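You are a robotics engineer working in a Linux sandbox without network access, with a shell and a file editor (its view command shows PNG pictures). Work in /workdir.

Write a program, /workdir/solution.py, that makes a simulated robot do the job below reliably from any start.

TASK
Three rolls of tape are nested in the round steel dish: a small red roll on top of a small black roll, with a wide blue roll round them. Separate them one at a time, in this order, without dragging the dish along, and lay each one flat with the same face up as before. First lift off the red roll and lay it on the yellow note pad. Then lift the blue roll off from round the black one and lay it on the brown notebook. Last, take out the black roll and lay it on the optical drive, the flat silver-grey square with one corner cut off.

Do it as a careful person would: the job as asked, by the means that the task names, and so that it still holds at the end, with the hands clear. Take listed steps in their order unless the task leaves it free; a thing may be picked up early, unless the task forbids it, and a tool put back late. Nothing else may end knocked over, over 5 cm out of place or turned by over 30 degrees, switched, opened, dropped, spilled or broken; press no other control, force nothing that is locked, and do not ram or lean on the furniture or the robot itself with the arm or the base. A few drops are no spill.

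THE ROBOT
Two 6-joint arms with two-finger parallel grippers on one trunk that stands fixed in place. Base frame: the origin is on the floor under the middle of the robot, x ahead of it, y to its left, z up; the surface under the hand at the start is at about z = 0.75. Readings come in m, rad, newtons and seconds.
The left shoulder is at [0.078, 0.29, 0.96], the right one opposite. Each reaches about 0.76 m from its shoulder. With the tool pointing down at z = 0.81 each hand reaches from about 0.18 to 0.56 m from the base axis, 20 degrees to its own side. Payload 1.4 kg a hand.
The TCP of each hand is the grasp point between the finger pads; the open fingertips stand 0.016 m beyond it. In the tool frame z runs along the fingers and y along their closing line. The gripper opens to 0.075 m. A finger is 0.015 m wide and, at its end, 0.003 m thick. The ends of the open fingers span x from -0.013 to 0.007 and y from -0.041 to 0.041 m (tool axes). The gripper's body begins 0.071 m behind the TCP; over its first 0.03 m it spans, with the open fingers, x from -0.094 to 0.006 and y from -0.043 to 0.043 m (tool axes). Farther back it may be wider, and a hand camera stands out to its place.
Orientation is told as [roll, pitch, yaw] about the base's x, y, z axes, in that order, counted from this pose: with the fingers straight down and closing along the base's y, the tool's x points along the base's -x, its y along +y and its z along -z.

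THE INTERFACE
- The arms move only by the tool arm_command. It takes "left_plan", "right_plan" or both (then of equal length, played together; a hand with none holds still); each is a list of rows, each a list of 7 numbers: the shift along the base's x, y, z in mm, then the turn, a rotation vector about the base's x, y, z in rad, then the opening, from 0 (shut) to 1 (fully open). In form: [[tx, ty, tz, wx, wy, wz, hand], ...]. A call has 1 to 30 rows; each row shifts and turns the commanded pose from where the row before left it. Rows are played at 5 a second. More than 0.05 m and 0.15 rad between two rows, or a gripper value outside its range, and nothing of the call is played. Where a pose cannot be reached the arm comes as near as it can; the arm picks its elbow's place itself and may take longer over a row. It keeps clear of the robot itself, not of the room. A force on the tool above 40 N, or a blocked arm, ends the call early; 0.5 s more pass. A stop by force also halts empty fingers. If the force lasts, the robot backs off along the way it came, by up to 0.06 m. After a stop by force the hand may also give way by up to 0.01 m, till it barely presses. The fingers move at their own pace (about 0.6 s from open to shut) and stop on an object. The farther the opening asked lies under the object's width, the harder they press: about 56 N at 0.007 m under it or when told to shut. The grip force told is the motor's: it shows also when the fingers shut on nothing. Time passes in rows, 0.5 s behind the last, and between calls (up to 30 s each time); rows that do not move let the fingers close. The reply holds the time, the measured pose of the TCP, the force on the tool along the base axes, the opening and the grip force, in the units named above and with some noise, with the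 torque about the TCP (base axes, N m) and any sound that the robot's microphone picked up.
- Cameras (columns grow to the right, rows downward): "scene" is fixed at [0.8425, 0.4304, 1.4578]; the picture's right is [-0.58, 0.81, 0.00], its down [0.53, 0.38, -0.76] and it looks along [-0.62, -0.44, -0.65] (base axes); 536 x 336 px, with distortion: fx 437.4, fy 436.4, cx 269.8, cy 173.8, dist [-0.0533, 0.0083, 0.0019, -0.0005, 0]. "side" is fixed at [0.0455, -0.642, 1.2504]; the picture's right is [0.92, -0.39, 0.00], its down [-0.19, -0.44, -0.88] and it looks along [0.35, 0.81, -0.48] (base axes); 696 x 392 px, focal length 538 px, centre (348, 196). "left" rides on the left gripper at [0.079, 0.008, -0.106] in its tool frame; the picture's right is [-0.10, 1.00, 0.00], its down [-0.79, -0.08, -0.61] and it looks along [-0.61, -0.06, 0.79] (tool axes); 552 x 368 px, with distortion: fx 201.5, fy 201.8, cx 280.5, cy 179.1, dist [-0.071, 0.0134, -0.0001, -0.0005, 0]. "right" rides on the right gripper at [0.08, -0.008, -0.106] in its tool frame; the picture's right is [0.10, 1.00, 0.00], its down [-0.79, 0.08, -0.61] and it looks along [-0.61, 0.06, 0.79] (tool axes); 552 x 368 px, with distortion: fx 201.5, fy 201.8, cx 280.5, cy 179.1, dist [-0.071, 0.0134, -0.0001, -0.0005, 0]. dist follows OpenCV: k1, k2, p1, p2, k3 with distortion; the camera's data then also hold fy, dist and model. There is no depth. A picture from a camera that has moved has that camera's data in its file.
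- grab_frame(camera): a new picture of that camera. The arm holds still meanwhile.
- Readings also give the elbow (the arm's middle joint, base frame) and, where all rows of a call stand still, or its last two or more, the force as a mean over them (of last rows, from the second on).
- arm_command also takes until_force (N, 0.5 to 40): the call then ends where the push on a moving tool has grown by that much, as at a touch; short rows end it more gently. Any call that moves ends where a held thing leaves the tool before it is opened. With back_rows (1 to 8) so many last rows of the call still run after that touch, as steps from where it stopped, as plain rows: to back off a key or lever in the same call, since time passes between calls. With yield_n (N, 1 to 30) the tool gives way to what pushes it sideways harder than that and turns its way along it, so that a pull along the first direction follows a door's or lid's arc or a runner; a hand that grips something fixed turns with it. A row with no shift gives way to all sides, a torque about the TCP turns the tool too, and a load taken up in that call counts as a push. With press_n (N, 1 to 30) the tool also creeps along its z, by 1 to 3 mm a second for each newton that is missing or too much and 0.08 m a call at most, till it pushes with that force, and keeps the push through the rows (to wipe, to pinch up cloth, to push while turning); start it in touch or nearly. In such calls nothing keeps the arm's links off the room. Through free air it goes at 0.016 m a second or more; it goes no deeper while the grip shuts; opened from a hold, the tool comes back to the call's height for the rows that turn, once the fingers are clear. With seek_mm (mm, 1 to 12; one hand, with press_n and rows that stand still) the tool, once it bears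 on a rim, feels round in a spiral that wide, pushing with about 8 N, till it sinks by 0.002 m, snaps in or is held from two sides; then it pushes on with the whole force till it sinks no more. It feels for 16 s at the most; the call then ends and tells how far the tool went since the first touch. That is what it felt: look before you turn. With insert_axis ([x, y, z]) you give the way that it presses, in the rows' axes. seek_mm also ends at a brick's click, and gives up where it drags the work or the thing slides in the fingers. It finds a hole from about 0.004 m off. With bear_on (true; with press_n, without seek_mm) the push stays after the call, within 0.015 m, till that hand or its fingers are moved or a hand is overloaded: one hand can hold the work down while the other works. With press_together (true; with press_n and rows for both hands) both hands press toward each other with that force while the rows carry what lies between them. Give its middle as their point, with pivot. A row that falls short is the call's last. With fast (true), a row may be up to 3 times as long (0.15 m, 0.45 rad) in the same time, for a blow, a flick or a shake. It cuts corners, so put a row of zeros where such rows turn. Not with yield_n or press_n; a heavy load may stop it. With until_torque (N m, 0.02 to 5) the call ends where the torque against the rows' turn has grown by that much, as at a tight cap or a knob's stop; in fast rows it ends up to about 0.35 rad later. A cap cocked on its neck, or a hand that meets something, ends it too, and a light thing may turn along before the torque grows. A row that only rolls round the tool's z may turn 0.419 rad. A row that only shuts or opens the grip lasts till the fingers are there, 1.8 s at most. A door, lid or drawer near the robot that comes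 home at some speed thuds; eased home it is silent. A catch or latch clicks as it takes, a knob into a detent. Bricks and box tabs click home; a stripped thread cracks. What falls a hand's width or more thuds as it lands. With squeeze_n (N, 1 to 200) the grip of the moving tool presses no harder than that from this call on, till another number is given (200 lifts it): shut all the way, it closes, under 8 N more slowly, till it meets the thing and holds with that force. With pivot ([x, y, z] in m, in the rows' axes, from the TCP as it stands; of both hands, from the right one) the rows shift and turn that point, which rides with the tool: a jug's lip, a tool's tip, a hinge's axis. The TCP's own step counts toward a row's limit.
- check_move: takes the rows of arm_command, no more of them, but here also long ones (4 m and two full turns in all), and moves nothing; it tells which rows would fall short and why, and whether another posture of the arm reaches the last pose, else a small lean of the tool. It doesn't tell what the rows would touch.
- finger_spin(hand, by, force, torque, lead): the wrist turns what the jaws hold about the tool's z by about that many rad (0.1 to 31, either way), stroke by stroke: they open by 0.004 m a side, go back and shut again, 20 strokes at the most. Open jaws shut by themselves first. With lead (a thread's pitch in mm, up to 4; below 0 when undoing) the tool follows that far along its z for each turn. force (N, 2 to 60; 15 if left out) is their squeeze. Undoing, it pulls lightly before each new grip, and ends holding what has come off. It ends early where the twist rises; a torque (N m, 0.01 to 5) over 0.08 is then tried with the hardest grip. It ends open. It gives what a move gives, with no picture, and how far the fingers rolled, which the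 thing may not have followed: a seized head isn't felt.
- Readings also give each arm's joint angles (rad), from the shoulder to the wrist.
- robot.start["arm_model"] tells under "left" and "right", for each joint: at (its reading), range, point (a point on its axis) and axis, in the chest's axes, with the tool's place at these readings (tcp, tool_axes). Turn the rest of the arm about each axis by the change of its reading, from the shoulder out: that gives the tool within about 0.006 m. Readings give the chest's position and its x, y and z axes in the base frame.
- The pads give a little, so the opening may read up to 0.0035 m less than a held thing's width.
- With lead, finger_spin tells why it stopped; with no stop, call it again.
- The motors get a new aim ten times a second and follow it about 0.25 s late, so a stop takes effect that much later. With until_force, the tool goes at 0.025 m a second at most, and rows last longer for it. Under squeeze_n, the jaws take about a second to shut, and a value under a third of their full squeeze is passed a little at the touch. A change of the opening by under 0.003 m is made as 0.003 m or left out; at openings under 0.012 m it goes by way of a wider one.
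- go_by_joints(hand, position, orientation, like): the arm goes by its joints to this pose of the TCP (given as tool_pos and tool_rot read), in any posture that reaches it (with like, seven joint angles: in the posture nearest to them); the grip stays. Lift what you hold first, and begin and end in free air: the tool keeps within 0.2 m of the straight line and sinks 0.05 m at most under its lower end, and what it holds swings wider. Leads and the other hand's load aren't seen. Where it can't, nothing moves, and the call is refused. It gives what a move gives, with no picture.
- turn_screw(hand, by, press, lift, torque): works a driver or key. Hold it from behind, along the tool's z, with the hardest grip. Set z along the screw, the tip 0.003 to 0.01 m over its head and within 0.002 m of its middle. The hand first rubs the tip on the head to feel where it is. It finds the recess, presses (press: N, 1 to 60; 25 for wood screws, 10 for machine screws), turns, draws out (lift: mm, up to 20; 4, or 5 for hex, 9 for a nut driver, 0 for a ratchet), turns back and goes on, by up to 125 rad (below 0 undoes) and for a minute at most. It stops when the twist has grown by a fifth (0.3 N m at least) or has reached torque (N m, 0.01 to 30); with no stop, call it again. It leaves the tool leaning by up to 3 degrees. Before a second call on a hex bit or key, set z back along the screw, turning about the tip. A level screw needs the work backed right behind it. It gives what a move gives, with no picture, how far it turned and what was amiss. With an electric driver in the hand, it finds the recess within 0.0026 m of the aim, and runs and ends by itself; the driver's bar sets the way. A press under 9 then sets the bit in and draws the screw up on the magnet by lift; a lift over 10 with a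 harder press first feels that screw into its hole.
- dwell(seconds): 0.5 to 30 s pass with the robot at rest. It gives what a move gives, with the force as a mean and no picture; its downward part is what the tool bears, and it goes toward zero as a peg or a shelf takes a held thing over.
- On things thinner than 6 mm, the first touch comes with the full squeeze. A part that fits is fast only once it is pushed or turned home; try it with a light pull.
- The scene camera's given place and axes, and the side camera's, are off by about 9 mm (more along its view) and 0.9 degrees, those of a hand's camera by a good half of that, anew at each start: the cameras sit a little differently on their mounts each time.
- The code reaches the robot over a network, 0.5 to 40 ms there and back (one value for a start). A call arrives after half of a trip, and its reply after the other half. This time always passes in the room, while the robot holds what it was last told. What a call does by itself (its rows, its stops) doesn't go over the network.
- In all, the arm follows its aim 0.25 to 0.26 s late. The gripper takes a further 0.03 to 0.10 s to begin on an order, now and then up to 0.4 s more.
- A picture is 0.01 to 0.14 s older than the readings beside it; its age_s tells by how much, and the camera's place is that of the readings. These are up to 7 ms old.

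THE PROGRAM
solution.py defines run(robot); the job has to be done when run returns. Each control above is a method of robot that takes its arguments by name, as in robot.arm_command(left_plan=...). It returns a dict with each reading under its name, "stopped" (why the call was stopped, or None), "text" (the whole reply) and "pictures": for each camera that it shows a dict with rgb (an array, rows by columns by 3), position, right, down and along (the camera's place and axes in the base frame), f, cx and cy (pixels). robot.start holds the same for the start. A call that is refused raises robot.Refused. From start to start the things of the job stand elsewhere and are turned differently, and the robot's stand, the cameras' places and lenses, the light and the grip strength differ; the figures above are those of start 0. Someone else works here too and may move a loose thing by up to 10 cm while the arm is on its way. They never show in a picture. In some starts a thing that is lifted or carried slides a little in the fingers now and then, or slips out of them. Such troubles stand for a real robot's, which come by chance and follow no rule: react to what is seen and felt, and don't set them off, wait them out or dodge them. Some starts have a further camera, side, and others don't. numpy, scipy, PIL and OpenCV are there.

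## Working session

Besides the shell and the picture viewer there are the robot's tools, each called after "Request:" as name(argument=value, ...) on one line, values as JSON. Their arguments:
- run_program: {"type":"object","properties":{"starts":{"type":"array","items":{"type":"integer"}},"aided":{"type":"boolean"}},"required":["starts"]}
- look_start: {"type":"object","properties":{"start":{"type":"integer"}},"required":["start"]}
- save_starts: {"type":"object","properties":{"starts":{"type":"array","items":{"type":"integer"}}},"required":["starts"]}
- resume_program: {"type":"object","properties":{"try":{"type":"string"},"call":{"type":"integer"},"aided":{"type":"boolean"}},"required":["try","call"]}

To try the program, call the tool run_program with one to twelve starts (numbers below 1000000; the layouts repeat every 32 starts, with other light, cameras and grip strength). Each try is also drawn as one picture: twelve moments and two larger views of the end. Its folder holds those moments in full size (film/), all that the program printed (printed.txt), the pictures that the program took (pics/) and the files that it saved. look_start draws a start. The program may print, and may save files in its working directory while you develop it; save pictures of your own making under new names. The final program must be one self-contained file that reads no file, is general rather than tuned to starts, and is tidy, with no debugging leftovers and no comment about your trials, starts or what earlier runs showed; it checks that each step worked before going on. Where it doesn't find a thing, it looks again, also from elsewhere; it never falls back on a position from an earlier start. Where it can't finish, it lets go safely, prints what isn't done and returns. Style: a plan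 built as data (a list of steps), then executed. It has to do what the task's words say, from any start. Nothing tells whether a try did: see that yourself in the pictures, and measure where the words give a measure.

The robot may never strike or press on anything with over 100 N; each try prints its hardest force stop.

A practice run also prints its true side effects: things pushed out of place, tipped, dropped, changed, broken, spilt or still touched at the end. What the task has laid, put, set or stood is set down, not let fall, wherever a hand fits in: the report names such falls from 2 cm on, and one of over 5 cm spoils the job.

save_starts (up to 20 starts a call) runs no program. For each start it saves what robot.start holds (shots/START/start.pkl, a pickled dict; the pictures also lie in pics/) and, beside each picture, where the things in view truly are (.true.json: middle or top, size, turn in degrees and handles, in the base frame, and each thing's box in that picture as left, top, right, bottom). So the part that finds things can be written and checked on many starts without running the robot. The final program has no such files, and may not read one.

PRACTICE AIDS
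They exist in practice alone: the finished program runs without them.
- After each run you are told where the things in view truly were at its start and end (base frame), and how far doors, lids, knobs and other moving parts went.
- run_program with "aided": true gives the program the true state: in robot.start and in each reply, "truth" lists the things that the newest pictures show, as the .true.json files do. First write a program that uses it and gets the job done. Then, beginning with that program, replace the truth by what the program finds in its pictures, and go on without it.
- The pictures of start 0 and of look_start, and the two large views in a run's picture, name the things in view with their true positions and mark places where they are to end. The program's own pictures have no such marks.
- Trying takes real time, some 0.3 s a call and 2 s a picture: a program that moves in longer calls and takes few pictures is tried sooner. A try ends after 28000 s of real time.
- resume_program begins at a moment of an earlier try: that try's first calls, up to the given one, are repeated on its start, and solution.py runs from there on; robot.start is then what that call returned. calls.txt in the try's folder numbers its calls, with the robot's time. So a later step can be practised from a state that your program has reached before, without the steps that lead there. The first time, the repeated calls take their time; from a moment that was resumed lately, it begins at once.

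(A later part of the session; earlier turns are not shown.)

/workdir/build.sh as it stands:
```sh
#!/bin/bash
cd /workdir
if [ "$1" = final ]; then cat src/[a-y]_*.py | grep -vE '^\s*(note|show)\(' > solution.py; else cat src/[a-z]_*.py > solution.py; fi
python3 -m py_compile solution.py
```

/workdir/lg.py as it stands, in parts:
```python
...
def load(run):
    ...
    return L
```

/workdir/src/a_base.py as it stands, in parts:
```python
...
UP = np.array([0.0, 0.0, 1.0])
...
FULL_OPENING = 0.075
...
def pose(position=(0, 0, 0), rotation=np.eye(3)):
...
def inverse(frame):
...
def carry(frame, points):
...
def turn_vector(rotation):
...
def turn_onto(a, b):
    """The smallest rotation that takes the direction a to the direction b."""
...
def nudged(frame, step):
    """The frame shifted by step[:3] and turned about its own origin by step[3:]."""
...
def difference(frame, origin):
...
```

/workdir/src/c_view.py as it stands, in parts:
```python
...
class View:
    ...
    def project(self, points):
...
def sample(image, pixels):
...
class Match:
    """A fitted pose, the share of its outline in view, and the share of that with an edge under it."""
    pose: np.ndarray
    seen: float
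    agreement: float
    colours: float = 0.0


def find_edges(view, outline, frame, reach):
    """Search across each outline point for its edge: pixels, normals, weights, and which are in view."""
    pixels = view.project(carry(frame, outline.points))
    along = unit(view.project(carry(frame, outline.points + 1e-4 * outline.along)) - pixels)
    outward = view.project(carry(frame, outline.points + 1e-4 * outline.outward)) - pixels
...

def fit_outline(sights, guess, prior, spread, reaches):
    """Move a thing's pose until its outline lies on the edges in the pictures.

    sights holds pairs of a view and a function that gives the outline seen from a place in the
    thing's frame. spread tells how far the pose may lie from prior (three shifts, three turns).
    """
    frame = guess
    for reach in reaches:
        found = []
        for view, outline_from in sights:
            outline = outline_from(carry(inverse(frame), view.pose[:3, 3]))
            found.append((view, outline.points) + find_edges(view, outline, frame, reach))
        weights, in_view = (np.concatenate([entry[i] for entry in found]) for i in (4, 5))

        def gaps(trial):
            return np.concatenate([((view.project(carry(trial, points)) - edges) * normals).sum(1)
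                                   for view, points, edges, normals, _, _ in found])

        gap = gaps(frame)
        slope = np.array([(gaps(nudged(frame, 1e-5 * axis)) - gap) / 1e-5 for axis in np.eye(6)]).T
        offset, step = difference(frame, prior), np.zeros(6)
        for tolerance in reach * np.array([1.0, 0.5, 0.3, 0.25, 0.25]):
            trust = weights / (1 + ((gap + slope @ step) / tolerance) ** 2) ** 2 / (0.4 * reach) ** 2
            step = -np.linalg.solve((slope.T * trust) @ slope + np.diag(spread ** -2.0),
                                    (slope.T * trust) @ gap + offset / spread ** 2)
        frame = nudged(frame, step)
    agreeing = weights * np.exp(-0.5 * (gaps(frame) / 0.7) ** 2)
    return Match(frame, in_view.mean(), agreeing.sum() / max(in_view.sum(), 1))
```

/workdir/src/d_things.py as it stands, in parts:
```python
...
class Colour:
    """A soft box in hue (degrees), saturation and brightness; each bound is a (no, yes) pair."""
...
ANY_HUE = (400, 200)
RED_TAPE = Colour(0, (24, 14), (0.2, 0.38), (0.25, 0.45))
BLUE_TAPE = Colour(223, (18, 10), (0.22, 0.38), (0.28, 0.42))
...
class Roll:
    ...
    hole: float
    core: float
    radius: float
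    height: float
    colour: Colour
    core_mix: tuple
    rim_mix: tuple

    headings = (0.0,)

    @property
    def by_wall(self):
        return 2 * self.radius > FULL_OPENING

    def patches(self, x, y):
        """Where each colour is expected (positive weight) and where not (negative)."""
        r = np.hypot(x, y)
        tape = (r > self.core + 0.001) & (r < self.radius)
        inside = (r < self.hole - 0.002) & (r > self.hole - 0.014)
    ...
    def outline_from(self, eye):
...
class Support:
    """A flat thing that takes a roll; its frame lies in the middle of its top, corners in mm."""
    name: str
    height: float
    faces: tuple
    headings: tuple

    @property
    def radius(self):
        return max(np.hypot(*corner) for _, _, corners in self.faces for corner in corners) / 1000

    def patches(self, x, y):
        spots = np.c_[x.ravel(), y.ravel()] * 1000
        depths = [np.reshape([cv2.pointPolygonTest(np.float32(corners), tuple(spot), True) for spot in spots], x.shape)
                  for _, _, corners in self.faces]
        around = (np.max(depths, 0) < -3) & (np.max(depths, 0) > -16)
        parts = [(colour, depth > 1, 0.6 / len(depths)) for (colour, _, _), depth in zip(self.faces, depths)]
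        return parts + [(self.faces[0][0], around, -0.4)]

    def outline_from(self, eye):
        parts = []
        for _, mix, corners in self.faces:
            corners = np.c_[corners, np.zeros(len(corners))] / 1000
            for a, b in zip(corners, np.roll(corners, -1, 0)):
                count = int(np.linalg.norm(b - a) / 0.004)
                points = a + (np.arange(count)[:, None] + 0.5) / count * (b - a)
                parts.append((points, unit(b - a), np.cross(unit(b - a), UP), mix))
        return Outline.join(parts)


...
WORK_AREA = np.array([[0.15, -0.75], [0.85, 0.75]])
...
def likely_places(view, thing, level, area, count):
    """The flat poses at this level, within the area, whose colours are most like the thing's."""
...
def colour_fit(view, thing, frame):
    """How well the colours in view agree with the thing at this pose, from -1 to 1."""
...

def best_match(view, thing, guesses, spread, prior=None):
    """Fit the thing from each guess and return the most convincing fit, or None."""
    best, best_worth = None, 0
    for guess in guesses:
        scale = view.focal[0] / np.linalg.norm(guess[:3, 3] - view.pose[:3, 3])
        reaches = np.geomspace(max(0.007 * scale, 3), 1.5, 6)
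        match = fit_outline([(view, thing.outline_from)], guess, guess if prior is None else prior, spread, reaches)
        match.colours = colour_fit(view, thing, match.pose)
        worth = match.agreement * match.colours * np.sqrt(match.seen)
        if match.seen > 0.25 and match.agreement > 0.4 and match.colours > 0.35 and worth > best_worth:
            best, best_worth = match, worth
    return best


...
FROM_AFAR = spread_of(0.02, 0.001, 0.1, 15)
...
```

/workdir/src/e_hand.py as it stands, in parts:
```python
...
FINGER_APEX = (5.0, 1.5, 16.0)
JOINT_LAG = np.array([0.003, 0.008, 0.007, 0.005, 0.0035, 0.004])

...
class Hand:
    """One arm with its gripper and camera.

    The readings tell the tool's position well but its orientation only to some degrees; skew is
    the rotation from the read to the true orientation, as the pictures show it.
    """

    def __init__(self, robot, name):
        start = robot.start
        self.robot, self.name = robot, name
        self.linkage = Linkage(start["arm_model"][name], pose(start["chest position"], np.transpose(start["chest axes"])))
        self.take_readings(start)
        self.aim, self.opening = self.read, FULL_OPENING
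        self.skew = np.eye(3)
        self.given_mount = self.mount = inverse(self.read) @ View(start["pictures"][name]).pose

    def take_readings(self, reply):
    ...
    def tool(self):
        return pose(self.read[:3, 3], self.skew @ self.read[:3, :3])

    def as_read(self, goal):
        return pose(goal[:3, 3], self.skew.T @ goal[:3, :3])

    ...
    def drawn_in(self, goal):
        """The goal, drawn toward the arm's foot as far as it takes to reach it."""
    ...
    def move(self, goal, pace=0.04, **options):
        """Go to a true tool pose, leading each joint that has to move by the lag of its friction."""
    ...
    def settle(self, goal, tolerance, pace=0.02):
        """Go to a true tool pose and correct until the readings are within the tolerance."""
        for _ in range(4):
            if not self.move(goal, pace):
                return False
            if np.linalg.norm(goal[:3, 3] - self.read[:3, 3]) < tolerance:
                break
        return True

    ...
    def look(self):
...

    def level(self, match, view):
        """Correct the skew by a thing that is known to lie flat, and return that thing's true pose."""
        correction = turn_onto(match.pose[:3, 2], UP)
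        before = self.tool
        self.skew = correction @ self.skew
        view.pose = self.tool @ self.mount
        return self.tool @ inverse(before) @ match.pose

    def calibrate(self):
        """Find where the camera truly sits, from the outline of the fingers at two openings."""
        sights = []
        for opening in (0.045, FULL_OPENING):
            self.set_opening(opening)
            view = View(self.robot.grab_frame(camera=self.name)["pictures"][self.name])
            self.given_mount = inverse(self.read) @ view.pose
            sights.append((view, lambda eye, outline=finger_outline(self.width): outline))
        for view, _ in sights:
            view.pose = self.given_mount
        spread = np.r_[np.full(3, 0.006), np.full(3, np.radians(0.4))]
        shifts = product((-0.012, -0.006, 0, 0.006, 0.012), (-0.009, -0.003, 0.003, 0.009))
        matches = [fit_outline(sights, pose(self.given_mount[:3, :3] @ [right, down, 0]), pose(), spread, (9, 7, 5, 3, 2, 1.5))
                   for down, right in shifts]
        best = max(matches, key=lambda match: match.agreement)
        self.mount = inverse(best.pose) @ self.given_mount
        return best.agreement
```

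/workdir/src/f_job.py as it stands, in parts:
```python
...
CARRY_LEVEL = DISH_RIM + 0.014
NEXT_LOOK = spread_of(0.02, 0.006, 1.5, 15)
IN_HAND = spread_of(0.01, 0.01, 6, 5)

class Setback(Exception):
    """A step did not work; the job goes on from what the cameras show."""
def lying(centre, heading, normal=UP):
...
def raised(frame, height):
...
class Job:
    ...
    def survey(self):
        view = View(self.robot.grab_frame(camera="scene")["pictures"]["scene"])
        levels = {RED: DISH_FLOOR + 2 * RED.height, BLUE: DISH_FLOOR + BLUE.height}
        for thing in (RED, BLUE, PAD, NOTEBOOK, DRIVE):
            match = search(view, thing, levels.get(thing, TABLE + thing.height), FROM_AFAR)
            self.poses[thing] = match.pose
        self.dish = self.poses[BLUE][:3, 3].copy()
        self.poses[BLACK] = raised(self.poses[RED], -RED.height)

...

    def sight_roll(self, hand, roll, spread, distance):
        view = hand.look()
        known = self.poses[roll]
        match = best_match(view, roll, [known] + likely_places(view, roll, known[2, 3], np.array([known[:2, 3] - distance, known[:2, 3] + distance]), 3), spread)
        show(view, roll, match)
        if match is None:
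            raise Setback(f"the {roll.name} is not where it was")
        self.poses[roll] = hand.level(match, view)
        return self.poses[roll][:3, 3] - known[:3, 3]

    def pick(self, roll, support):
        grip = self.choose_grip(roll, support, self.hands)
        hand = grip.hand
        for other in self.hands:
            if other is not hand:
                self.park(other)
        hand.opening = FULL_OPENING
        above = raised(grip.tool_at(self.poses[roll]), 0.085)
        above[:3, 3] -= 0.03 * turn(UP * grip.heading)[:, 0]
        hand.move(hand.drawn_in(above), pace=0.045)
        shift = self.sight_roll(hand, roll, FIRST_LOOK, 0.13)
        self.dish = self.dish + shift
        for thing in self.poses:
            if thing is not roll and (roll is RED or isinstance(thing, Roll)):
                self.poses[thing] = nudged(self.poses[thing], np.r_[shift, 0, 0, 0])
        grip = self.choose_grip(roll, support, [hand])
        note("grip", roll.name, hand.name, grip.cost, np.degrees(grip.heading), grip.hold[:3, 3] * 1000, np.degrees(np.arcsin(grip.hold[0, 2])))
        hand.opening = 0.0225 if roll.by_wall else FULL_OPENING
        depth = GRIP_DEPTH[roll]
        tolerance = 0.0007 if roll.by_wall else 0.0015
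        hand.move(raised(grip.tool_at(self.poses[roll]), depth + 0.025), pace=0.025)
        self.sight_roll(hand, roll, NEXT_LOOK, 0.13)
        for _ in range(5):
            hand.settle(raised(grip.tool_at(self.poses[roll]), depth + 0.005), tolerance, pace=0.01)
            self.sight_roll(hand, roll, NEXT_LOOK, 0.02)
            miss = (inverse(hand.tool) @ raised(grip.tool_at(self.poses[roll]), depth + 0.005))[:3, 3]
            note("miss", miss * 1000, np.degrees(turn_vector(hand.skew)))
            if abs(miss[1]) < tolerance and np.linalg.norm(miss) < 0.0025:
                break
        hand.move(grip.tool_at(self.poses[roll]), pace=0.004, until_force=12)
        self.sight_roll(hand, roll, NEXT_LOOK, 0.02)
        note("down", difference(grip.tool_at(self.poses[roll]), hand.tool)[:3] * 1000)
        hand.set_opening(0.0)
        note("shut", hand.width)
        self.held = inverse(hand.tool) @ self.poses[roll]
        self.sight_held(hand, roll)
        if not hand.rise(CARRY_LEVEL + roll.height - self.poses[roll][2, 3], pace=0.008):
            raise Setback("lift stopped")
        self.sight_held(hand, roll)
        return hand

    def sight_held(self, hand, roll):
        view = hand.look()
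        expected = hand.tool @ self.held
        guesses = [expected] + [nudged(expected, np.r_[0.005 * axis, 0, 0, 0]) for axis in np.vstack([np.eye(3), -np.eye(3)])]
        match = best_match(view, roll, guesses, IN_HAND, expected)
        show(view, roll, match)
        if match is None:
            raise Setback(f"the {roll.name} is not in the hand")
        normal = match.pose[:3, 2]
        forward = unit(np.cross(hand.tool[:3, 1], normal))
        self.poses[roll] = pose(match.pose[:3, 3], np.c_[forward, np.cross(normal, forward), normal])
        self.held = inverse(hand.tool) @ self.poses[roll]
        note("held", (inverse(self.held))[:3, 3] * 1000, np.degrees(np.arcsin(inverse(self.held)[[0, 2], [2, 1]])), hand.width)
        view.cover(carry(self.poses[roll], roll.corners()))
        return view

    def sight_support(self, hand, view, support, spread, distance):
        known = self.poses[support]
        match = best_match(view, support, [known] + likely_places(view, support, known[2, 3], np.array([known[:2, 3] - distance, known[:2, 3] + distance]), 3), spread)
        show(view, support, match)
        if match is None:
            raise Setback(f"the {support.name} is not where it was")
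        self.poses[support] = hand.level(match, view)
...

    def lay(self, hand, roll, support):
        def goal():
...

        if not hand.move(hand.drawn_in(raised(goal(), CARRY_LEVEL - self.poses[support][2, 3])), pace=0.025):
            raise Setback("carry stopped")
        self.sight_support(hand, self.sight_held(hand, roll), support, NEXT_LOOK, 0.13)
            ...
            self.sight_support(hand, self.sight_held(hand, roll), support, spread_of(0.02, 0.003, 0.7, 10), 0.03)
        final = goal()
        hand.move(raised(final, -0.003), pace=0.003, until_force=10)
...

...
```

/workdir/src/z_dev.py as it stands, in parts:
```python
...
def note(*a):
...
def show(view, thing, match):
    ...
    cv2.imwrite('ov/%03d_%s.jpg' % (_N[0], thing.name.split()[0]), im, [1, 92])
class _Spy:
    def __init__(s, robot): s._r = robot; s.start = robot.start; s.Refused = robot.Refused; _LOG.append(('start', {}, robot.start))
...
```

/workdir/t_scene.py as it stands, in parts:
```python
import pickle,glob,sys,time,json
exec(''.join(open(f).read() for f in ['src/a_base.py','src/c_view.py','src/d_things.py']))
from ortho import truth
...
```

```bash
cd /workdir; cp -r src src_v1; python3 - <<'E'
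p='src/c_view.py'; s=open(p).read()
s=s.replace('''    """A fitted pose, the share of its outline in view, and the share of that with an edge under it."""
    pose: np.ndarray
    seen: float
    agreement: float
    colours: float = 0.0
''','''    """A fitted pose, the share of its outline in view, and the share of that with an edge under it."""
    pose: np.ndarray
    covariance: np.ndarray
    seen: float
    agreement: float
    colours: float = 0.0

    @property
    def worth(self):
        return self.agreement * self.colours * np.sqrt(self.seen)
''')
s=s.replace('''def fit_outline(sights, guess, prior, spread, reaches):''','''def fit_outline(sights, guess, prior, covariance, reaches, clues):''')
s=s.replace('''    thing's frame. spread tells how far the pose may lie from prior (three shifts, three turns).
    """
    frame = guess
''','''    thing's frame. covariance tells how far the pose may lie from prior (three shifts, three turns),
    and clues how many independent measurements the whole outline is worth.
    """
    frame, firmness = guess, np.linalg.inv(covariance)
''')
s=s.replace('''            trust = weights / (1 + ((gap + slope @ step) / tolerance) ** 2) ** 2 / (0.4 * reach) ** 2
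            step = -np.linalg.solve((slope.T * trust) @ slope + np.diag(spread ** -2.0),
                                    (slope.T * trust) @ gap + offset / spread ** 2)
''','''            trust = weights / (1 + ((gap + slope @ step) / tolerance) ** 2) ** 2 * clues / len(gap) / (0.3 * reach) ** 2
            covariance = np.linalg.inv((slope.T * trust) @ slope + firmness)
            step = -covariance @ ((slope.T * trust) @ gap + firmness @ offset)
''')
s=s.replace("return Match(frame, in_view.mean()","return Match(frame, covariance, in_view.mean()")
open(p,'w').write(s)

p='src/d_things.py'; s=open(p).read()
s=s.replace("RED_TAPE = Colour(0, (24, 14), (0.2, 0.38), (0.25, 0.45))","RED_TAPE = Colour(0, (24, 14), (0.2, 0.38), (0.1, 0.2))")
s=s.replace("    headings = (0.0,)\n","    headings = (0.0,)\n    clues = 40\n")
s=s.replace("    headings: tuple\n\n","    headings: tuple\n\n    clues = 16\n\n")
i=s.index("def best_match(")
s=s[:i]+'''def match_from(view, thing, guess, covariance, prior=None):
    """Fit the thing's outline from a guess, then judge the colours there."""
    scale = view.focal[0] / np.linalg.norm(guess[:3, 3] - view.pose[:3, 3])
    reaches = np.geomspace(max(0.007 * scale, 3), 1.5, 6)
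    match = fit_outline([(view, thing.outline_from)], guess, guess if prior is None else prior, covariance,
                        reaches, thing.clues)
    match.colours = colour_fit(view, thing, match.pose)
    return match


def best_of(matches, seen=0.25):
    convincing = [match for match in matches if match.seen > seen and match.agreement > 0.4 and match.colours > 0.35]
    return max(convincing, key=lambda match: match.worth, default=None)


def around(frame, distance):
    return np.array([frame[:2, 3] - distance, frame[:2, 3] + distance])


def spread_of(sideways, upward, tilt_degrees, heading_degrees):
    return np.diag(np.r_[sideways, sideways, upward, np.radians([tilt_degrees, tilt_degrees, heading_degrees])] ** 2)


def search(view, thing, level, area=WORK_AREA):
    """Find a thing that lies flat with its top at this level, in the picture of a fixed camera."""
    spread = spread_of(0.02, 0.001, 0.1, 15)
    return best_of(match_from(view, thing, place, spread) for place in likely_places(view, thing, level, area, 5))
'''
open(p,'w').write(s)

p='src/e_hand.py'; s=open(p).read()
s=s.replace('''    The readings tell the tool's position well but its orientation only to some degrees; skew is
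    the rotation from the read to the true orientation, as the pictures show it.
''','''    The tool truly lies some millimetres and degrees from its readings. The pictures correct that:
    lift is added to the read height, skew turns the read orientation, and doubt holds the variances
    that are left in the height and the two tilts.
''')
s=s.replace('''        self.take_readings(start)
        self.aim, self.opening = self.read, FULL_OPENING
        self.skew = np.eye(3)
''','''        self.take_readings(start)
        self.aim, self.opening = self.read, FULL_OPENING
        self.lift, self.skew, self.doubt = 0.0, np.eye(3), FIRST_DOUBT
        self.aligned_at = self.read
''')
s=s.replace("return pose(self.read[:3, 3], self.skew @ self.read[:3, :3])","return pose(self.read[:3, 3] + self.lift * UP, self.skew @ self.read[:3, :3])")
s=s.replace("return pose(goal[:3, 3], self.skew.T @ goal[:3, :3])","return pose(goal[:3, 3] - self.lift * UP, self.skew.T @ goal[:3, :3])")
s=s.replace("if np.linalg.norm(goal[:3, 3] - self.read[:3, 3]) < tolerance:","if np.linalg.norm(goal[:3, 3] - self.tool[:3, 3]) < tolerance:")
i=s.index("    def level(self"); j=s.index("    def calibrate")
s=s[:i]+'''    def leverage(self, frame):
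        """How a thing seems to move when the tool is shifted and turned about the TCP."""
        matrix = np.eye(6)
        matrix[:3, 3:] = np.cross(np.eye(3), frame[:3, 3] - self.tool[:3, 3]).T
        return matrix

    def expect(self, frame, sideways, heading_degrees):
        """How far from this pose a flat thing may seem to lie, given the doubt about the tool."""
        change = difference(self.read, self.aligned_at)
        way = np.linalg.norm(change[:3]) + 0.1 * np.linalg.norm(change[3:])
        covariance = spread_of(sideways, 0, 0, heading_degrees)
        covariance[2:5, 2:5] = self.doubt + np.diag((DOUBT_PER_LOOK + min(way, 0.3) * DOUBT_PER_METRE) ** 2)
        return self.leverage(frame) @ covariance @ self.leverage(frame).T

    def align(self, match, level):
        """Correct the tool's pose by a thing that lies flat at this level, and return the thing's true pose."""
        back = np.linalg.inv(self.leverage(match.pose))
        self.doubt, self.aligned_at = (back @ match.covariance @ back.T)[2:5, 2:5], self.read
        seen = inverse(self.tool) @ match.pose
        self.skew = turn_onto(match.pose[:3, 2], UP) @ self.skew
        self.lift += level - (self.tool @ seen)[2, 3]
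        return self.tool @ seen

'''+s[j:]
s=s.replace("spread = np.r_[np.full(3, 0.006), np.full(3, np.radians(0.4))]","spread = spread_of(0.006, 0.006, 0.4, 0.4)")
s=s.replace("pose(), spread, (9, 7, 5, 3, 2, 1.5))","pose(), spread, (9, 7, 5, 3, 2, 1.5), 120)")
s=s.replace("JOINT_LAG = ","""FIRST_DOUBT = np.diag([0.005, 0.04, 0.04]) ** 2
DOUBT_PER_LOOK, DOUBT_PER_METRE = np.array([0.0005, 0.003, 0.003]), np.array([0.012, 0.07, 0.07])
JOINT_LAG = """,1)
open(p,'w').write(s)

p='src/f_job.py'; s=open(p).read()
s=s.replace("NEXT_LOOK = spread_of(0.02, 0.006, 1.5, 15)\n","")
s=s.replace("TABLE + thing.height), FROM_AFAR)","TABLE + thing.height))")
i=s.index("    def sight_roll("); j=s.index("    def pick(")
s=s[:i]+'''    def sight(self, hand, view, thing, distance, seen=0.25):
        """Find a thing at its known place or within this distance of it; tell how far off it was."""
        known = self.poses[thing]
        level = known[2, 3]
        stayed = best_of([match_from(view, thing, known, hand.expect(known, 0.004, 3))], 0.1)
        moved = best_of((match_from(view, thing, place, hand.expect(place, 0.02, 15))
                         for place in likely_places(view, thing, level, around(known, distance), 4)), seen)
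        match = stayed if stayed and (not moved or moved.worth < 1.15 * stayed.worth) else moved
        show(view, thing, match)
        if match is None:
            raise Setback(f"the {thing.name} is not where it was")
        self.poses[thing] = hand.align(match, level)
        report(hand, thing, self.poses[thing], known, match is stayed)
        return self.poses[thing][:3, 3] - known[:3, 3]

    def sight_roll(self, hand, roll, distance):
        return self.sight(hand, hand.look(), roll, distance)

'''+s[j:]
s=s.replace("FIRST_LOOK, ","").replace("NEXT_LOOK, ","")
s=s.replace("match = best_match(view, roll, guesses, IN_HAND, expected)","match = best_of(match_from(view, roll, guess, IN_HAND, expected) for guess in guesses)")
i=s.index("    def sight_support("); j=s.index("    def lay(")
s=s[:i]+'''    def vantage(self, hand, view, thing, goal):
        """The tool pose near the goal from which most of the thing's outline is in view."""
        points = carry(self.poses[thing], thing.outline_from(UP).points)
        to_camera = view.pose @ inverse(hand.mount)
        best, best_worth = goal, -1
        options = []
        for ahead, aside, swing in product((-0.08, -0.04, 0), (-0.16, -0.12, -0.08, -0.04, 0, 0.04, 0.08, 0.12, 0.16), (-0.4, 0, 0.4)):
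            outward = hand.linkage.outward(goal[:3, 3])
            options.append(nudged(goal, np.r_[ahead * outward + aside * np.cross(UP, outward), swing * UP]))
        options = np.array(options)
        for option in options[hand.reaches(options) & (options[:, 0, 3] > 0.3)]:
            pixels = view.project(carry(to_camera @ inverse(option), points))
            share = sample(cv2.erode(view.free, np.ones((15, 15))), pixels).mean()
            way = np.linalg.norm(option[:3, 3] - goal[:3, 3]) * 2 + np.linalg.norm(option[:3, 3] - hand.tool[:3, 3])
            if share - way > best_worth:
                best, best_worth = option, share - way
        return best

'''+s[j:]
i=s.index("        if not hand.move(hand.drawn_in(raised(goal(), CARRY"); j=s.index("        final = goal()")
s=s[:i]+'''        def above():
            return hand.drawn_in(raised(goal(), CARRY_LEVEL - self.poses[support][2, 3]))

        if not hand.move(self.vantage(hand, self.sight_held(hand, roll), support, above()), pace=0.025):
            raise Setback("carry stopped")
        self.sight(hand, self.sight_held(hand, roll), support, 0.13)
        if not hand.move(above(), pace=0.025):
            raise Setback("carry stopped")
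        self.sight(hand, self.sight_held(hand, roll), support, 0.13, 0.6)
        for height in (0.025, 0.008):
            hand.settle(hand.drawn_in(raised(goal(), height)), 0.002, pace=0.012)
            self.sight(hand, self.sight_held(hand, roll), support, 0.03, 0.6)
'''+s[j:]
s=s.replace('''        self.sight_roll(hand, roll, 0.03)
        note("laid"''','''        self.poses[roll] = lying(np.r_[self.poses[roll][:2, 3], self.poses[support][2, 3] + roll.height], 0)
        self.sight_roll(hand, roll, 0.03)
        note("laid"''')
s=s.replace("""            raise Setback("lift stopped")
        self.sight_held(hand, roll)
""","""            raise Setback("lift stopped")
""")
open(p,'w').write(s)

p='src/z_dev.py'; s=open(p).read()
s=s.replace("class _Spy:",'''_TRUTH = {}
_NAMES = {'yellow note pad': 'sticky notes', 'brown notebook': 'brown notebook', 'optical drive': 'optical drive', 'blue roll': 'masking tape', 'red roll': 'insulating tape', 'black roll': 'insulating tape'}
def report(hand, thing, frame, known, stayed):
    errs = [(frame[:2, 3] - t['centre'][:2]) * 1000 for t in _TRUTH.get('now', []) if t['name'] == _NAMES[thing.name]]
    note('    at', frame[:3, 3].round(3).tolist(), 'stay' if stayed else 'MOVE', 'd', (frame - known)[:2, 3] * 1000, 'err', min(errs, key=np.linalg.norm).round(1) if errs else None,
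         'lift %.1f' % (hand.lift * 1000), 'skew', np.degrees(turn_vector(hand.skew))[:2], 'sd', (np.sqrt(np.diag(hand.doubt)) * [1000, 57.3, 57.3]).round(1))
class _Spy:''')
s=s.replace("            odd = [","""            if 'truth' in r and name == 'grab_frame': _TRUTH['now'] = r['truth']['things'] if isinstance(r['truth'], dict) else r['truth']
            odd = [""")
open(p,'w').write(s)
E
sed -i 's/(note|show)/(note|show|report)/' build.sh; ./build.sh; python3 - <<'E'
import pickle
L=pickle.load(open('/workdir/runs/005_start1/log.pkl','rb'))
print([ (type(x[3].get('truth')) if isinstance(x[3],dict) else None) for x in L][:4])
for x in L:
    if isinstance(x[3],dict) and 'truth' in x[3]: print(str(x[3]['truth'])[:400]); break
E
cat t_scene.py
```

```text
[<class 'list'>, <class 'list'>, <class 'list'>, <class 'list'>]
[{'name': 'insulating tape', 'centre': [0.389, 0.01, 0.792], 'size': [0.062, 0.062, 0.019], 'yaw': -90.0, 'tilt': 0, 'foot_top_z': [0.783, 0.802]}, {'name': 'sticky notes', 'centre': [0.438, -0.195, 0.755], 'size': [0.076, 0.076, 0.01], 'yaw': 165.0, 'tilt': 0, 'foot_top_z': [0.75, 0.76]}, {'name': 'masking tape', 'centre': [0.389, 0.01, 0.776], 'size': [0.112, 0.112, 0.025], 'yaw': -90.0, 'tilt':
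import pickle,glob,sys,time,json
exec(''.join(open(f).read() for f in ['src/a_base.py','src/c_view.py','src/d_things.py']))
from ortho import truth
np.set_printoptions(precision=1,suppress=True,linewidth=170)
names={RED:'masking tape',BLUE:'masking tape',PAD:'sticky notes',NOTEBOOK:'brown notebook',DRIVE:'optical drive'}
lev={RED:.802,BLUE:.789,PAD:.76,NOTEBOOK:.758,DRIVE:.763}
for cam in sys.argv[1:]:
  S={t:[] for t in names};t0=time.time()
  for s in sorted(int(x[6:]) for x in glob.glob('shots/*')):
    d=pickle.load(open(f'shots/{s}/start.pkl','rb'));T=truth(s)
    if cam not in d['pictures']: continue
    V=View(d['pictures'][cam]);E={}
    for th,n in names.items():
        M=search(V,th,lev[th],FROM_AFAR)
        if M is None: print(cam,s,th.name,'missing');continue
        E[th]=e=(M.pose[:2,3]-T[n]['centre'][:2])*1000
        rel=e-E.get(RED,e);S[th].append([M.seen,M.agreement,M.colours,np.hypot(*e)/100,np.hypot(*rel)/100])
        if np.hypot(*rel)>20 or np.hypot(*e)>50: print(cam,s,th.name,e,np.round(S[th][-1],2).tolist())
  for th in S: print(th.name,'seen/agree/col/err/rel min',np.min(S[th],0).round(2).tolist(),'med',np.median(S[th],0).round(2).tolist(),'max',np.max(S[th],0).round(2).tolist())
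  print(time.time()-t0)
```

```bash
cd /workdir; sed -i 's/,FROM_AFAR//' t_scene.py; python3 t_scene.py scene; cat > sm.py <<'E'
import sys,glob,re
for d in sys.argv[1:]:
    for r in sorted(glob.glob(f'runs/{d}_start*'),key=lambda r:int(r.split('start')[1])):
        L=open(r+'/notes.txt').read().split('\n')
        print('==',r[5:],len(L),open(r+'/printed.txt').read().strip()[:200])
        for l in L:
            if re.search('laid|Trace|Error|setback|None$|MOVE',l) and not (('MOVE' in l) and max(abs(float(x)) for x in re.search(r' d \[(.*?)\]',l).group(1).split())<18) or ('!!' in l and 'as much as was asked' not in l): print('  ',l[:230])
E
```

```text
red roll seen/agree/col/err/rel min [1.0, 0.59, 0.65, 0.03, 0.0] med [1.0, 0.8, 0.82, 0.17, 0.0] max [1.0, 0.89, 0.94, 0.39, 0.0]
blue roll seen/agree/col/err/rel min [1.0, 0.55, 0.58, 0.03, 0.0] med [1.0, 0.72, 0.8, 0.19, 0.01] max [1.0, 0.86, 0.95, 0.41, 0.04]
yellow note pad seen/agree/col/err/rel min [1.0, 0.61, 0.81, 0.06, 0.0] med [1.0, 0.91, 0.98, 0.17, 0.04] max [1.0, 0.99, 1.0, 0.45, 0.12]
brown notebook seen/agree/col/err/rel min [0.98, 0.65, 0.48, 0.04, 0.01] med [1.0, 0.85, 0.88, 0.16, 0.03] max [1.0, 0.98, 0.95, 0.41, 0.09]
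optical drive seen/agree/col/err/rel min [0.77, 0.54, 0.72, 0.04, 0.01] med [1.0, 0.79, 0.97, 0.17, 0.04] max [1.0, 0.98, 1.0, 0.42, 0.14]
38.83725571632385
```

Request:
run_program(starts=[0,1,3,4,5,6], aided=true)

```text
start 0: the program ran to its end; ended at 126 s after 112 calls; force stops 0; side effects: none; picture: runs/008_start0/film.png
truly, at the start (base frame, m): insulating tape middle [0.35, 0.048, 0.792], turned -90.0 degrees; sticky notes middle [0.426, -0.228, 0.755], turned -162.0 degrees; masking tape middle [0.35, 0.048, 0.776], turned -90.0 degrees; brown notebook middle [0.524, 0.039, 0.753], turned 156.0 degrees; insulating tape middle [0.35, 0.048, 0.773], turned -90.0 degrees; optical drive middle [0.337, 0.294, 0.756], turned -157.0 degrees; steel parts dish middle [0.35, 0.048, 0.771], turned -90.0 degrees; brown notebook cover middle [0.524, 0.039, 0.758], turned to -0.0 degrees (shut 0.0, open 180.0)
truly, at the end (base frame, m): insulating tape middle [0.427, -0.228, 0.769], turned -129.0 degrees; sticky notes middle [0.426, -0.228, 0.755], turned -162.0 degrees; masking tape middle [0.521, 0.04, 0.771], turned -77.0 degrees; brown notebook middle [0.524, 0.039, 0.753], turned 156.0 degrees; insulating tape middle [0.336, 0.294, 0.772], turned -50.0 degrees; optical drive middle [0.337, 0.294, 0.756], turned -157.0 degrees
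truly, parts that move: brown notebook cover turns from 0 (shut) to 180 (open) degrees: -0 at the start, -0 to -0 on the way, -0 at the end; green notebook cover turns from 0 (shut) to 180 (open) degrees: -0 at the start, -0 to -0 on the way, -0 at the end

start 1: the program ran to its end; ended at 38 s after 32 calls; force stops 0; side effects: none; picture: runs/008_start1/film.png
truly, at the start (base frame, m): insulating tape middle [0.389, 0.01, 0.792], turned -90.0 degrees; sticky notes middle [0.438, -0.195, 0.755], turned 165.0 degrees; masking tape middle [0.389, 0.01, 0.776], turned -90.0 degrees; brown notebook middle [0.559, 0.01, 0.753], turned 0.0 degrees; insulating tape middle [0.389, 0.01, 0.773], turned -90.0 degrees; optical drive middle [0.381, 0.254, 0.756], turned -80.0 degrees; steel parts dish middle [0.389, 0.01, 0.771], turned -90.0 degrees; brown notebook cover middle [0.56, 0.01, 0.758], turned to -0.0 degrees (shut 0.0, open 180.0)
truly, at the end (base frame, m): insulating tape middle [0.405, -0.049, 0.801], turned -105.0 degrees; sticky notes middle [0.438, -0.195, 0.755], turned 165.0 degrees; masking tape middle [0.389, 0.01, 0.776], turned -90.0 degrees; brown notebook middle [0.559, 0.01, 0.753], turned 0.0 degrees; insulating tape middle [0.389, 0.01, 0.773], turned -90.0 degrees; optical drive middle [0.381, 0.254, 0.756], turned -80.0 degrees; steel parts dish middle [0.389, 0.01, 0.771], turned -90.0 degrees; brown notebook cover middle [0.56, 0.01, 0.758], turned to -0.0 degrees (shut 0.0, open 180.0); usb charger middle [0.704, -0.038, 0.764], turned 124.0 degrees; white usb plug middle [0.742, -0.013, 0.764], turned 124.0 degrees; green notebook cover middle [0.689, -0.286, 0.757], turned to -0.0 degrees (shut 0.0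, open 180.0); green notebook middle [0.689, -0.285, 0.753], turned -94.0 degrees; black usb plug middle [0.811, -0.138, 0.753], turned 178.0 degrees; small white plug middle [0.834, -0.181, 0.753], turned 64.0 degrees
truly, parts that move: brown notebook cover turns from 0 (shut) to 180 (open) degrees: -0 at the start, -0 to -0 on the way, -0 at the end; green notebook cover turns from 0 (shut) to 180 (open) degrees: -0 at the start, -0 to -0 on the way, -0 at the end
Not done: carry stopped

start 3: the program ran to its end; ended at 96 s after 85 calls; force stops 0; side effects: none; picture: runs/008_start3/film.png
truly, at the start (base frame, m): insulating tape middle [0.35, 0.017, 0.792], turned -90.0 degrees; sticky notes middle [0.457, -0.177, 0.755], turned -47.0 degrees; masking tape middle [0.35, 0.017, 0.776], turned -90.0 degrees; brown notebook middle [0.543, 0.021, 0.753], turned -65.0 degrees; insulating tape middle [0.35, 0.017, 0.773], turned -90.0 degrees; optical drive middle [0.338, 0.213, 0.756], turned 103.0 degrees; steel parts dish middle [0.35, 0.017, 0.771], turned -90.0 degrees; brown notebook cover middle [0.543, 0.02, 0.758], turned to -0.0 degrees (shut 0.0, open 180.0); cross head screwdriver middle [0.717, 0.257, 0.758], turned -102.0 degrees
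truly, at the end (base frame, m): insulating tape middle [0.456, -0.18, 0.769], turned -121.0 degrees; sticky notes middle [0.457, -0.177, 0.755], turned -47.0 degrees; masking tape middle [0.541, 0.03, 0.771], turned -89.0 degrees; brown notebook middle [0.543, 0.021, 0.753], turned -65.0 degrees; insulating tape middle [0.35, 0.017, 0.773], turned -90.0 degrees; optical drive middle [0.338, 0.213, 0.756], turned 103.0 degrees; steel parts dish middle [0.35, 0.017, 0.771], turned -90.0 degrees; brown notebook cover middle [0.543, 0.02, 0.758], turned to -0.0 degrees (shut 0.0, open 180.0); usb charger middle [0.704, -0.138, 0.764], turned 124.0 degrees
truly, parts that move: brown notebook cover turns from 0 (shut) to 180 (open) degrees: -0 at the start, -0 to -0 on the way, -0 at the end; green notebook cover turns from 0 (shut) to 180 (open) degrees: -0 at the start, -0 to -0 on the way, -0 at the end
Not done: the black roll is not where it was

start 4: the program ran to its end; ended at 114 s after 108 calls; force stops 0; side effects: none; picture: runs/008_start4/film.png
truly, at the start (base frame, m): insulating tape middle [0.4, -0.12, 0.792], turned -90.0 degrees; sticky notes middle [0.458, -0.352, 0.755], turned -140.0 degrees; masking tape middle [0.4, -0.12, 0.776], turned -90.0 degrees; brown notebook middle [0.6, -0.098, 0.753], turned 38.0 degrees; insulating tape middle [0.4, -0.12, 0.773], turned -90.0 degrees; optical drive middle [0.393, 0.073, 0.756], turned -176.0 degrees; steel parts dish middle [0.4, -0.12, 0.771], turned -90.0 degrees; brown notebook cover middle [0.6, -0.098, 0.758], turned to -0.0 degrees (shut 0.0, open 180.0)
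truly, at the end (base frame, m): insulating tape middle [0.458, -0.352, 0.769], turned -126.0 degrees; sticky notes middle [0.458, -0.352, 0.755], turned -140.0 degrees; masking tape middle [0.597, -0.1, 0.771], turned -127.0 degrees; brown notebook middle [0.6, -0.098, 0.753], turned 38.0 degrees; insulating tape middle [0.394, 0.076, 0.772], turned -69.0 degrees; optical drive middle [0.393, 0.073, 0.756], turned -176.0 degrees
truly, parts that move: brown notebook cover turns from 0 (shut) to 180 (open) degrees: -0 at the start, -0 to -0 on the way, -0 at the end; green notebook cover turns from 0 (shut) to 180 (open) degrees: -0 at the start, -0 to -0 on the way, -0 at the end

start 5: the program ran to its end; ended at 109 s after 104 calls; force stops 0; side effects: none; picture: runs/008_start5/film.png
truly, at the start (base frame, m): insulating tape middle [0.35, -0.131, 0.792], turned -90.0 degrees; sticky notes middle [0.47, -0.397, 0.755], turned 6.0 degrees; masking tape middle [0.35, -0.131, 0.776], turned -90.0 degrees; brown notebook middle [0.537, -0.112, 0.753], turned 160.0 degrees; insulating tape middle [0.35, -0.131, 0.773], turned -90.0 degrees; optical drive middle [0.538, 0.1, 0.756], turned 50.0 degrees; steel parts dish middle [0.35, -0.131, 0.771], turned -90.0 degrees; brown notebook cover middle [0.537, -0.112, 0.758], turned to -0.0 degrees (shut 0.0, open 180.0); green notebook cover middle [0.689, -0.336, 0.757], turned to -0.0 degrees (shut 0.0, open 180.0); green notebook middle [0.689, -0.335, 0.753], turned -94.0 degrees
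truly, at the end (base frame, m): insulating tape middle [0.472, -0.399, 0.769], turned -134.0 degrees; sticky notes middle [0.47, -0.397, 0.755], turned 6.0 degrees; masking tape middle [0.536, -0.114, 0.771], turned -99.0 degrees; brown notebook middle [0.537, -0.112, 0.753], turned 160.0 degrees; insulating tape middle [0.35, -0.131, 0.773], turned -90.0 degrees; optical drive middle [0.538, 0.1, 0.756], turned 50.0 degrees; steel parts dish middle [0.35, -0.131, 0.771], turned -90.0 degrees; brown notebook cover middle [0.537, -0.112, 0.758], turned to -0.0 degrees (shut 0.0, open 180.0); usb charger middle [0.704, -0.088, 0.764], turned 124.0 degrees; white usb plug middle [0.742, -0.063, 0.764], turned 124.0 degrees; green notebook cover middle [0.689, -0.336, 0.757], turned to -0.0 degrees (shut 0.0, open 180.0); green notebook middle [0.689, -0.335, 0.753], turned -94.0 degrees
truly, parts that move: brown notebook cover turns from 0 (shut) to 180 (open) degrees: -0 at the start, -0 to -0 on the way, -0 at the end; green notebook cover turns from 0 (shut) to 180 (open) degrees: -0 at the start, -0 to -0 on the way, -0 at the end
Not done: the black roll is not in the hand

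start 6: the program ran to its end; ended at 122 s after 126 calls; force stops 0; side effects: none; picture: runs/008_start6/film.png
truly, at the start (base frame, m): insulating tape middle [0.35, -0.116, 0.792], turned -90.0 degrees; sticky notes middle [0.448, -0.308, 0.755], turned 142.0 degrees; masking tape middle [0.35, -0.116, 0.776], turned -90.0 degrees; brown notebook middle [0.507, -0.096, 0.753], turned 172.0 degrees; insulating tape middle [0.35, -0.116, 0.773], turned -90.0 degrees; optical drive middle [0.314, 0.107, 0.756], turned -2.0 degrees; steel parts dish middle [0.35, -0.116, 0.771], turned -90.0 degrees; brown notebook cover middle [0.506, -0.096, 0.758], turned to -0.0 degrees (shut 0.0, open 180.0); green notebook cover middle [0.689, -0.286, 0.757], turned to -0.0 degrees (shut 0.0, open 180.0); green notebook middle [0.689, -0.285, 0.753], turned -94.0 degrees; laptop battery middle [0.62, -0.6, 0.759], turned -85.0 degrees
truly, at the end (base frame, m): insulating tape middle [0.448, -0.307, 0.769], turned -123.0 degrees; sticky notes middle [0.448, -0.308, 0.755], turned 142.0 degrees; masking tape middle [0.504, -0.098, 0.771], turned -98.0 degrees; brown notebook middle [0.507, -0.096, 0.753], turned 172.0 degrees; insulating tape middle [0.312, 0.107, 0.772], turned -66.0 degrees; optical drive middle [0.314, 0.107, 0.756], turned -2.0 degrees
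truly, parts that move: brown notebook cover turns from 0 (shut) to 180 (open) degrees: -0 at the start, -0 to -0 on the way, -0 at the end; green notebook cover turns from 0 (shut) to 180 (open) degrees: -0 at the start, -0 to -0 on the way, -0 at the end
```

```bash
cd /workdir; tail -n 12 runs/008_start1/notes.txt; tail -n 8 runs/008_start1/calls.txt; echo; tail -n 36 runs/008_start3/notes.txt; echo; tail -n 18 runs/008_start5/notes.txt
```

```text
21   see red roll [1.   0.95 0.84]
21     at [0.389, 0.006, 0.802] stay d [0.31 0.32] err [ 0.2 -3.9] lift -2.6 skew [ 1.09 -1.87] sd [0.5 0.4 0.4]
21 miss [-1.41  0.98 -0.03] [ 1.09 -1.87 -0.  ]
23   see red roll [1.   0.95 0.82]
23     at [0.388, 0.008, 0.802] stay d [-1.47  1.39] err [-1.2 -2.5] lift -2.4 skew [ 1.13 -1.86] sd [0.4 0.3 0.3]
23 down [-0.8   0.72 -2.74]
24 shut 0.0589
25   see red roll [0.88 0.97 0.8 ]
25 held [-3.79  0.05  7.99] [15.42  0.06] 0.0589
27   see red roll [0.88 0.92 0.86]
27 held [-3.85  0.05  8.07] [15.25  0.17] 0.0589
28    !! 36.1 ['stopped in row 6 (right hand): the held thing left the tool; the commanded pose is now the measured one']
25 32.0 s grab_frame
26 33.8 s arm_command
27 33.9 s grab_frame
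28 36.1 s arm_command
29 37.6 s dwell
30 37.6 s grab_frame
31 37.6 s grab_frame
32 37.6 s grab_frame

48     at [0.346, 0.005, 0.789] stay d [ 1.29 -0.81] err [ -4.2 -12. ] lift -5.6 skew [2.57 1.24] sd [0.5 0.3 0.3]
53   see blue roll [0.84 0.89 0.88]
53     at [0.346, 0.005, 0.789] stay d [0.27 0.43] err [ -4.  -11.6] lift -6.1 skew [2.58 1.32] sd [0.4 0.2 0.2]
53 miss [ 0.04 -0.32 -0.69] [2.58 1.32 0.  ]
55   see blue roll [0.73 0.86 0.78]
55     at [0.346, 0.006, 0.789] stay d [0.47 0.96] err [ -3.5 -10.7] lift -5.6 skew [2.67 1.15] sd [0.4 0.2 0.2]
55 down [ 1.07 -0.43  0.49]
56 shut 0.0155
57   see blue roll [0.71 0.87 0.85]
57 held [ -3.68 -46.     2.39] [15.06  0.16] 0.0155
59   see blue roll [0.71 0.89 0.8 ]
59 held [ -3.66 -45.97   2.28] [15.27  0.24] 0.0151
61   see blue roll [0.71 0.88 0.82]
61 held [ -3.84 -46.11   2.62] [15.13  0.03] 0.0151
61   see brown notebook [1.   0.87 0.94]
61     at [0.542, 0.021, 0.758] stay d [ 3.   -4.06] err [-0.8  0.1] lift -4.3 skew [1.39 2.52] sd [1.1 0.3 0.5]
63   see blue roll [0.71 0.84 0.83]
63 held [ -3.9  -46.14   2.67] [15.09  0.08] 0.0151
63   see brown notebook [0.59 0.66 0.69]
63     at [0.54, 0.02, 0.758] stay d [-2.01 -0.86] err [-2.8 -0.8] lift -2.8 skew [1.54 2.35] sd [1.9 0.9 0.9]
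68   see blue roll [0.72 0.9  0.87]
68 held [ -3.92 -46.03   6.16] [13.42  0.06] 0.0151
68   see brown notebook [0.52 0.69 0.54]
68     at [0.542, 0.021, 0.758] stay d [1.74 0.84] err [-1.1  0. ] lift -2.5 skew [1.58 2.45] sd [1.6 0.9 1. ]
73   see blue roll [0.72 0.9  0.84]
73 held [ -3.95 -46.02   6.23] [13.35  0.04] 0.0151
73   see brown notebook [0.6  0.63 0.46]
73     at [0.541, 0.021, 0.758] stay d [-1.26 -0.52] err [-2.3 -0.5] lift -1.7 skew [1.57 2.51] sd [1.5 0.9 1. ]
74    !! 88.5 ["stopped in row 2 (left hand): the force on the tool changed by as much as was asked; the commanded pose now lies on the row's line, as far along as the tool got"]
74 touch [-0.85  0.19 -4.26]
75   see blue roll [0.72 0.91 0.84]
75 held [ -4.04 -46.1    6.43] [13.38 -0.03] 0.0151
79   see blue roll [0.98 0.86 0.97]
79     at [0.544, 0.019, 0.783] stay d [ 2.01 -2.66] err [  2.5 -11.1] lift -6.5 skew [1.9  3.18] sd [1.  0.5 0.5]
79 laid [ 2.82 -1.57 25.  ]
81   see black roll None

81 miss [-1.79  0.45 -2.05] [ 2.75  1.12 -0.  ]
86   see black roll [1.   0.93 0.97]
86     at [0.343, -0.143, 0.783] stay d [-1.02  1.08] err [ -7.3 -12.4] lift -10.2 skew [2.87 1.15] sd [0.5 0.4 0.4]
86 miss [-0.91 -2.08 -1.79] [ 2.87  1.15 -0.  ]
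90   see black roll [1.   0.91 0.96]
90     at [0.342, -0.145, 0.783] stay d [-0.73 -1.98] err [ -8.  -14.4] lift -10.6 skew [2.99 1.15] sd [0.5 0.4 0.4]
90 miss [-1.84 -1.79  1.23] [ 2.99  1.15 -0.  ]
94   see black roll [1.   0.93 0.96]
94     at [0.341, -0.145, 0.783] stay d [-1.07  0.13] err [ -9.1 -14.2] lift -10.3 skew [3.06 1.17] sd [0.5 0.4 0.4]
94 miss [-1.43 -1.26 -0.3 ] [ 3.06  1.17 -0.  ]
95    !! 104 ["stopped in row 7 (left hand): the force on the tool changed by as much as was asked; the commanded pose now lies on the row's line, as far along as the tool got"]
96   see black roll [1.   0.94 0.97]
96     at [0.341, -0.145, 0.783] stay d [0.29 0.55] err [ -8.8 -13.7] lift -9.9 skew [3.16 1.21] sd [0.5 0.4 0.4]
96 down [ -0.42  -0.55 -14.73]
97 shut 0
98   see black roll [0.78 0.98 0.97]
98 held [-2.64 -0.   18.17] [13.77  0.2 ] 0
100   see black roll None
```

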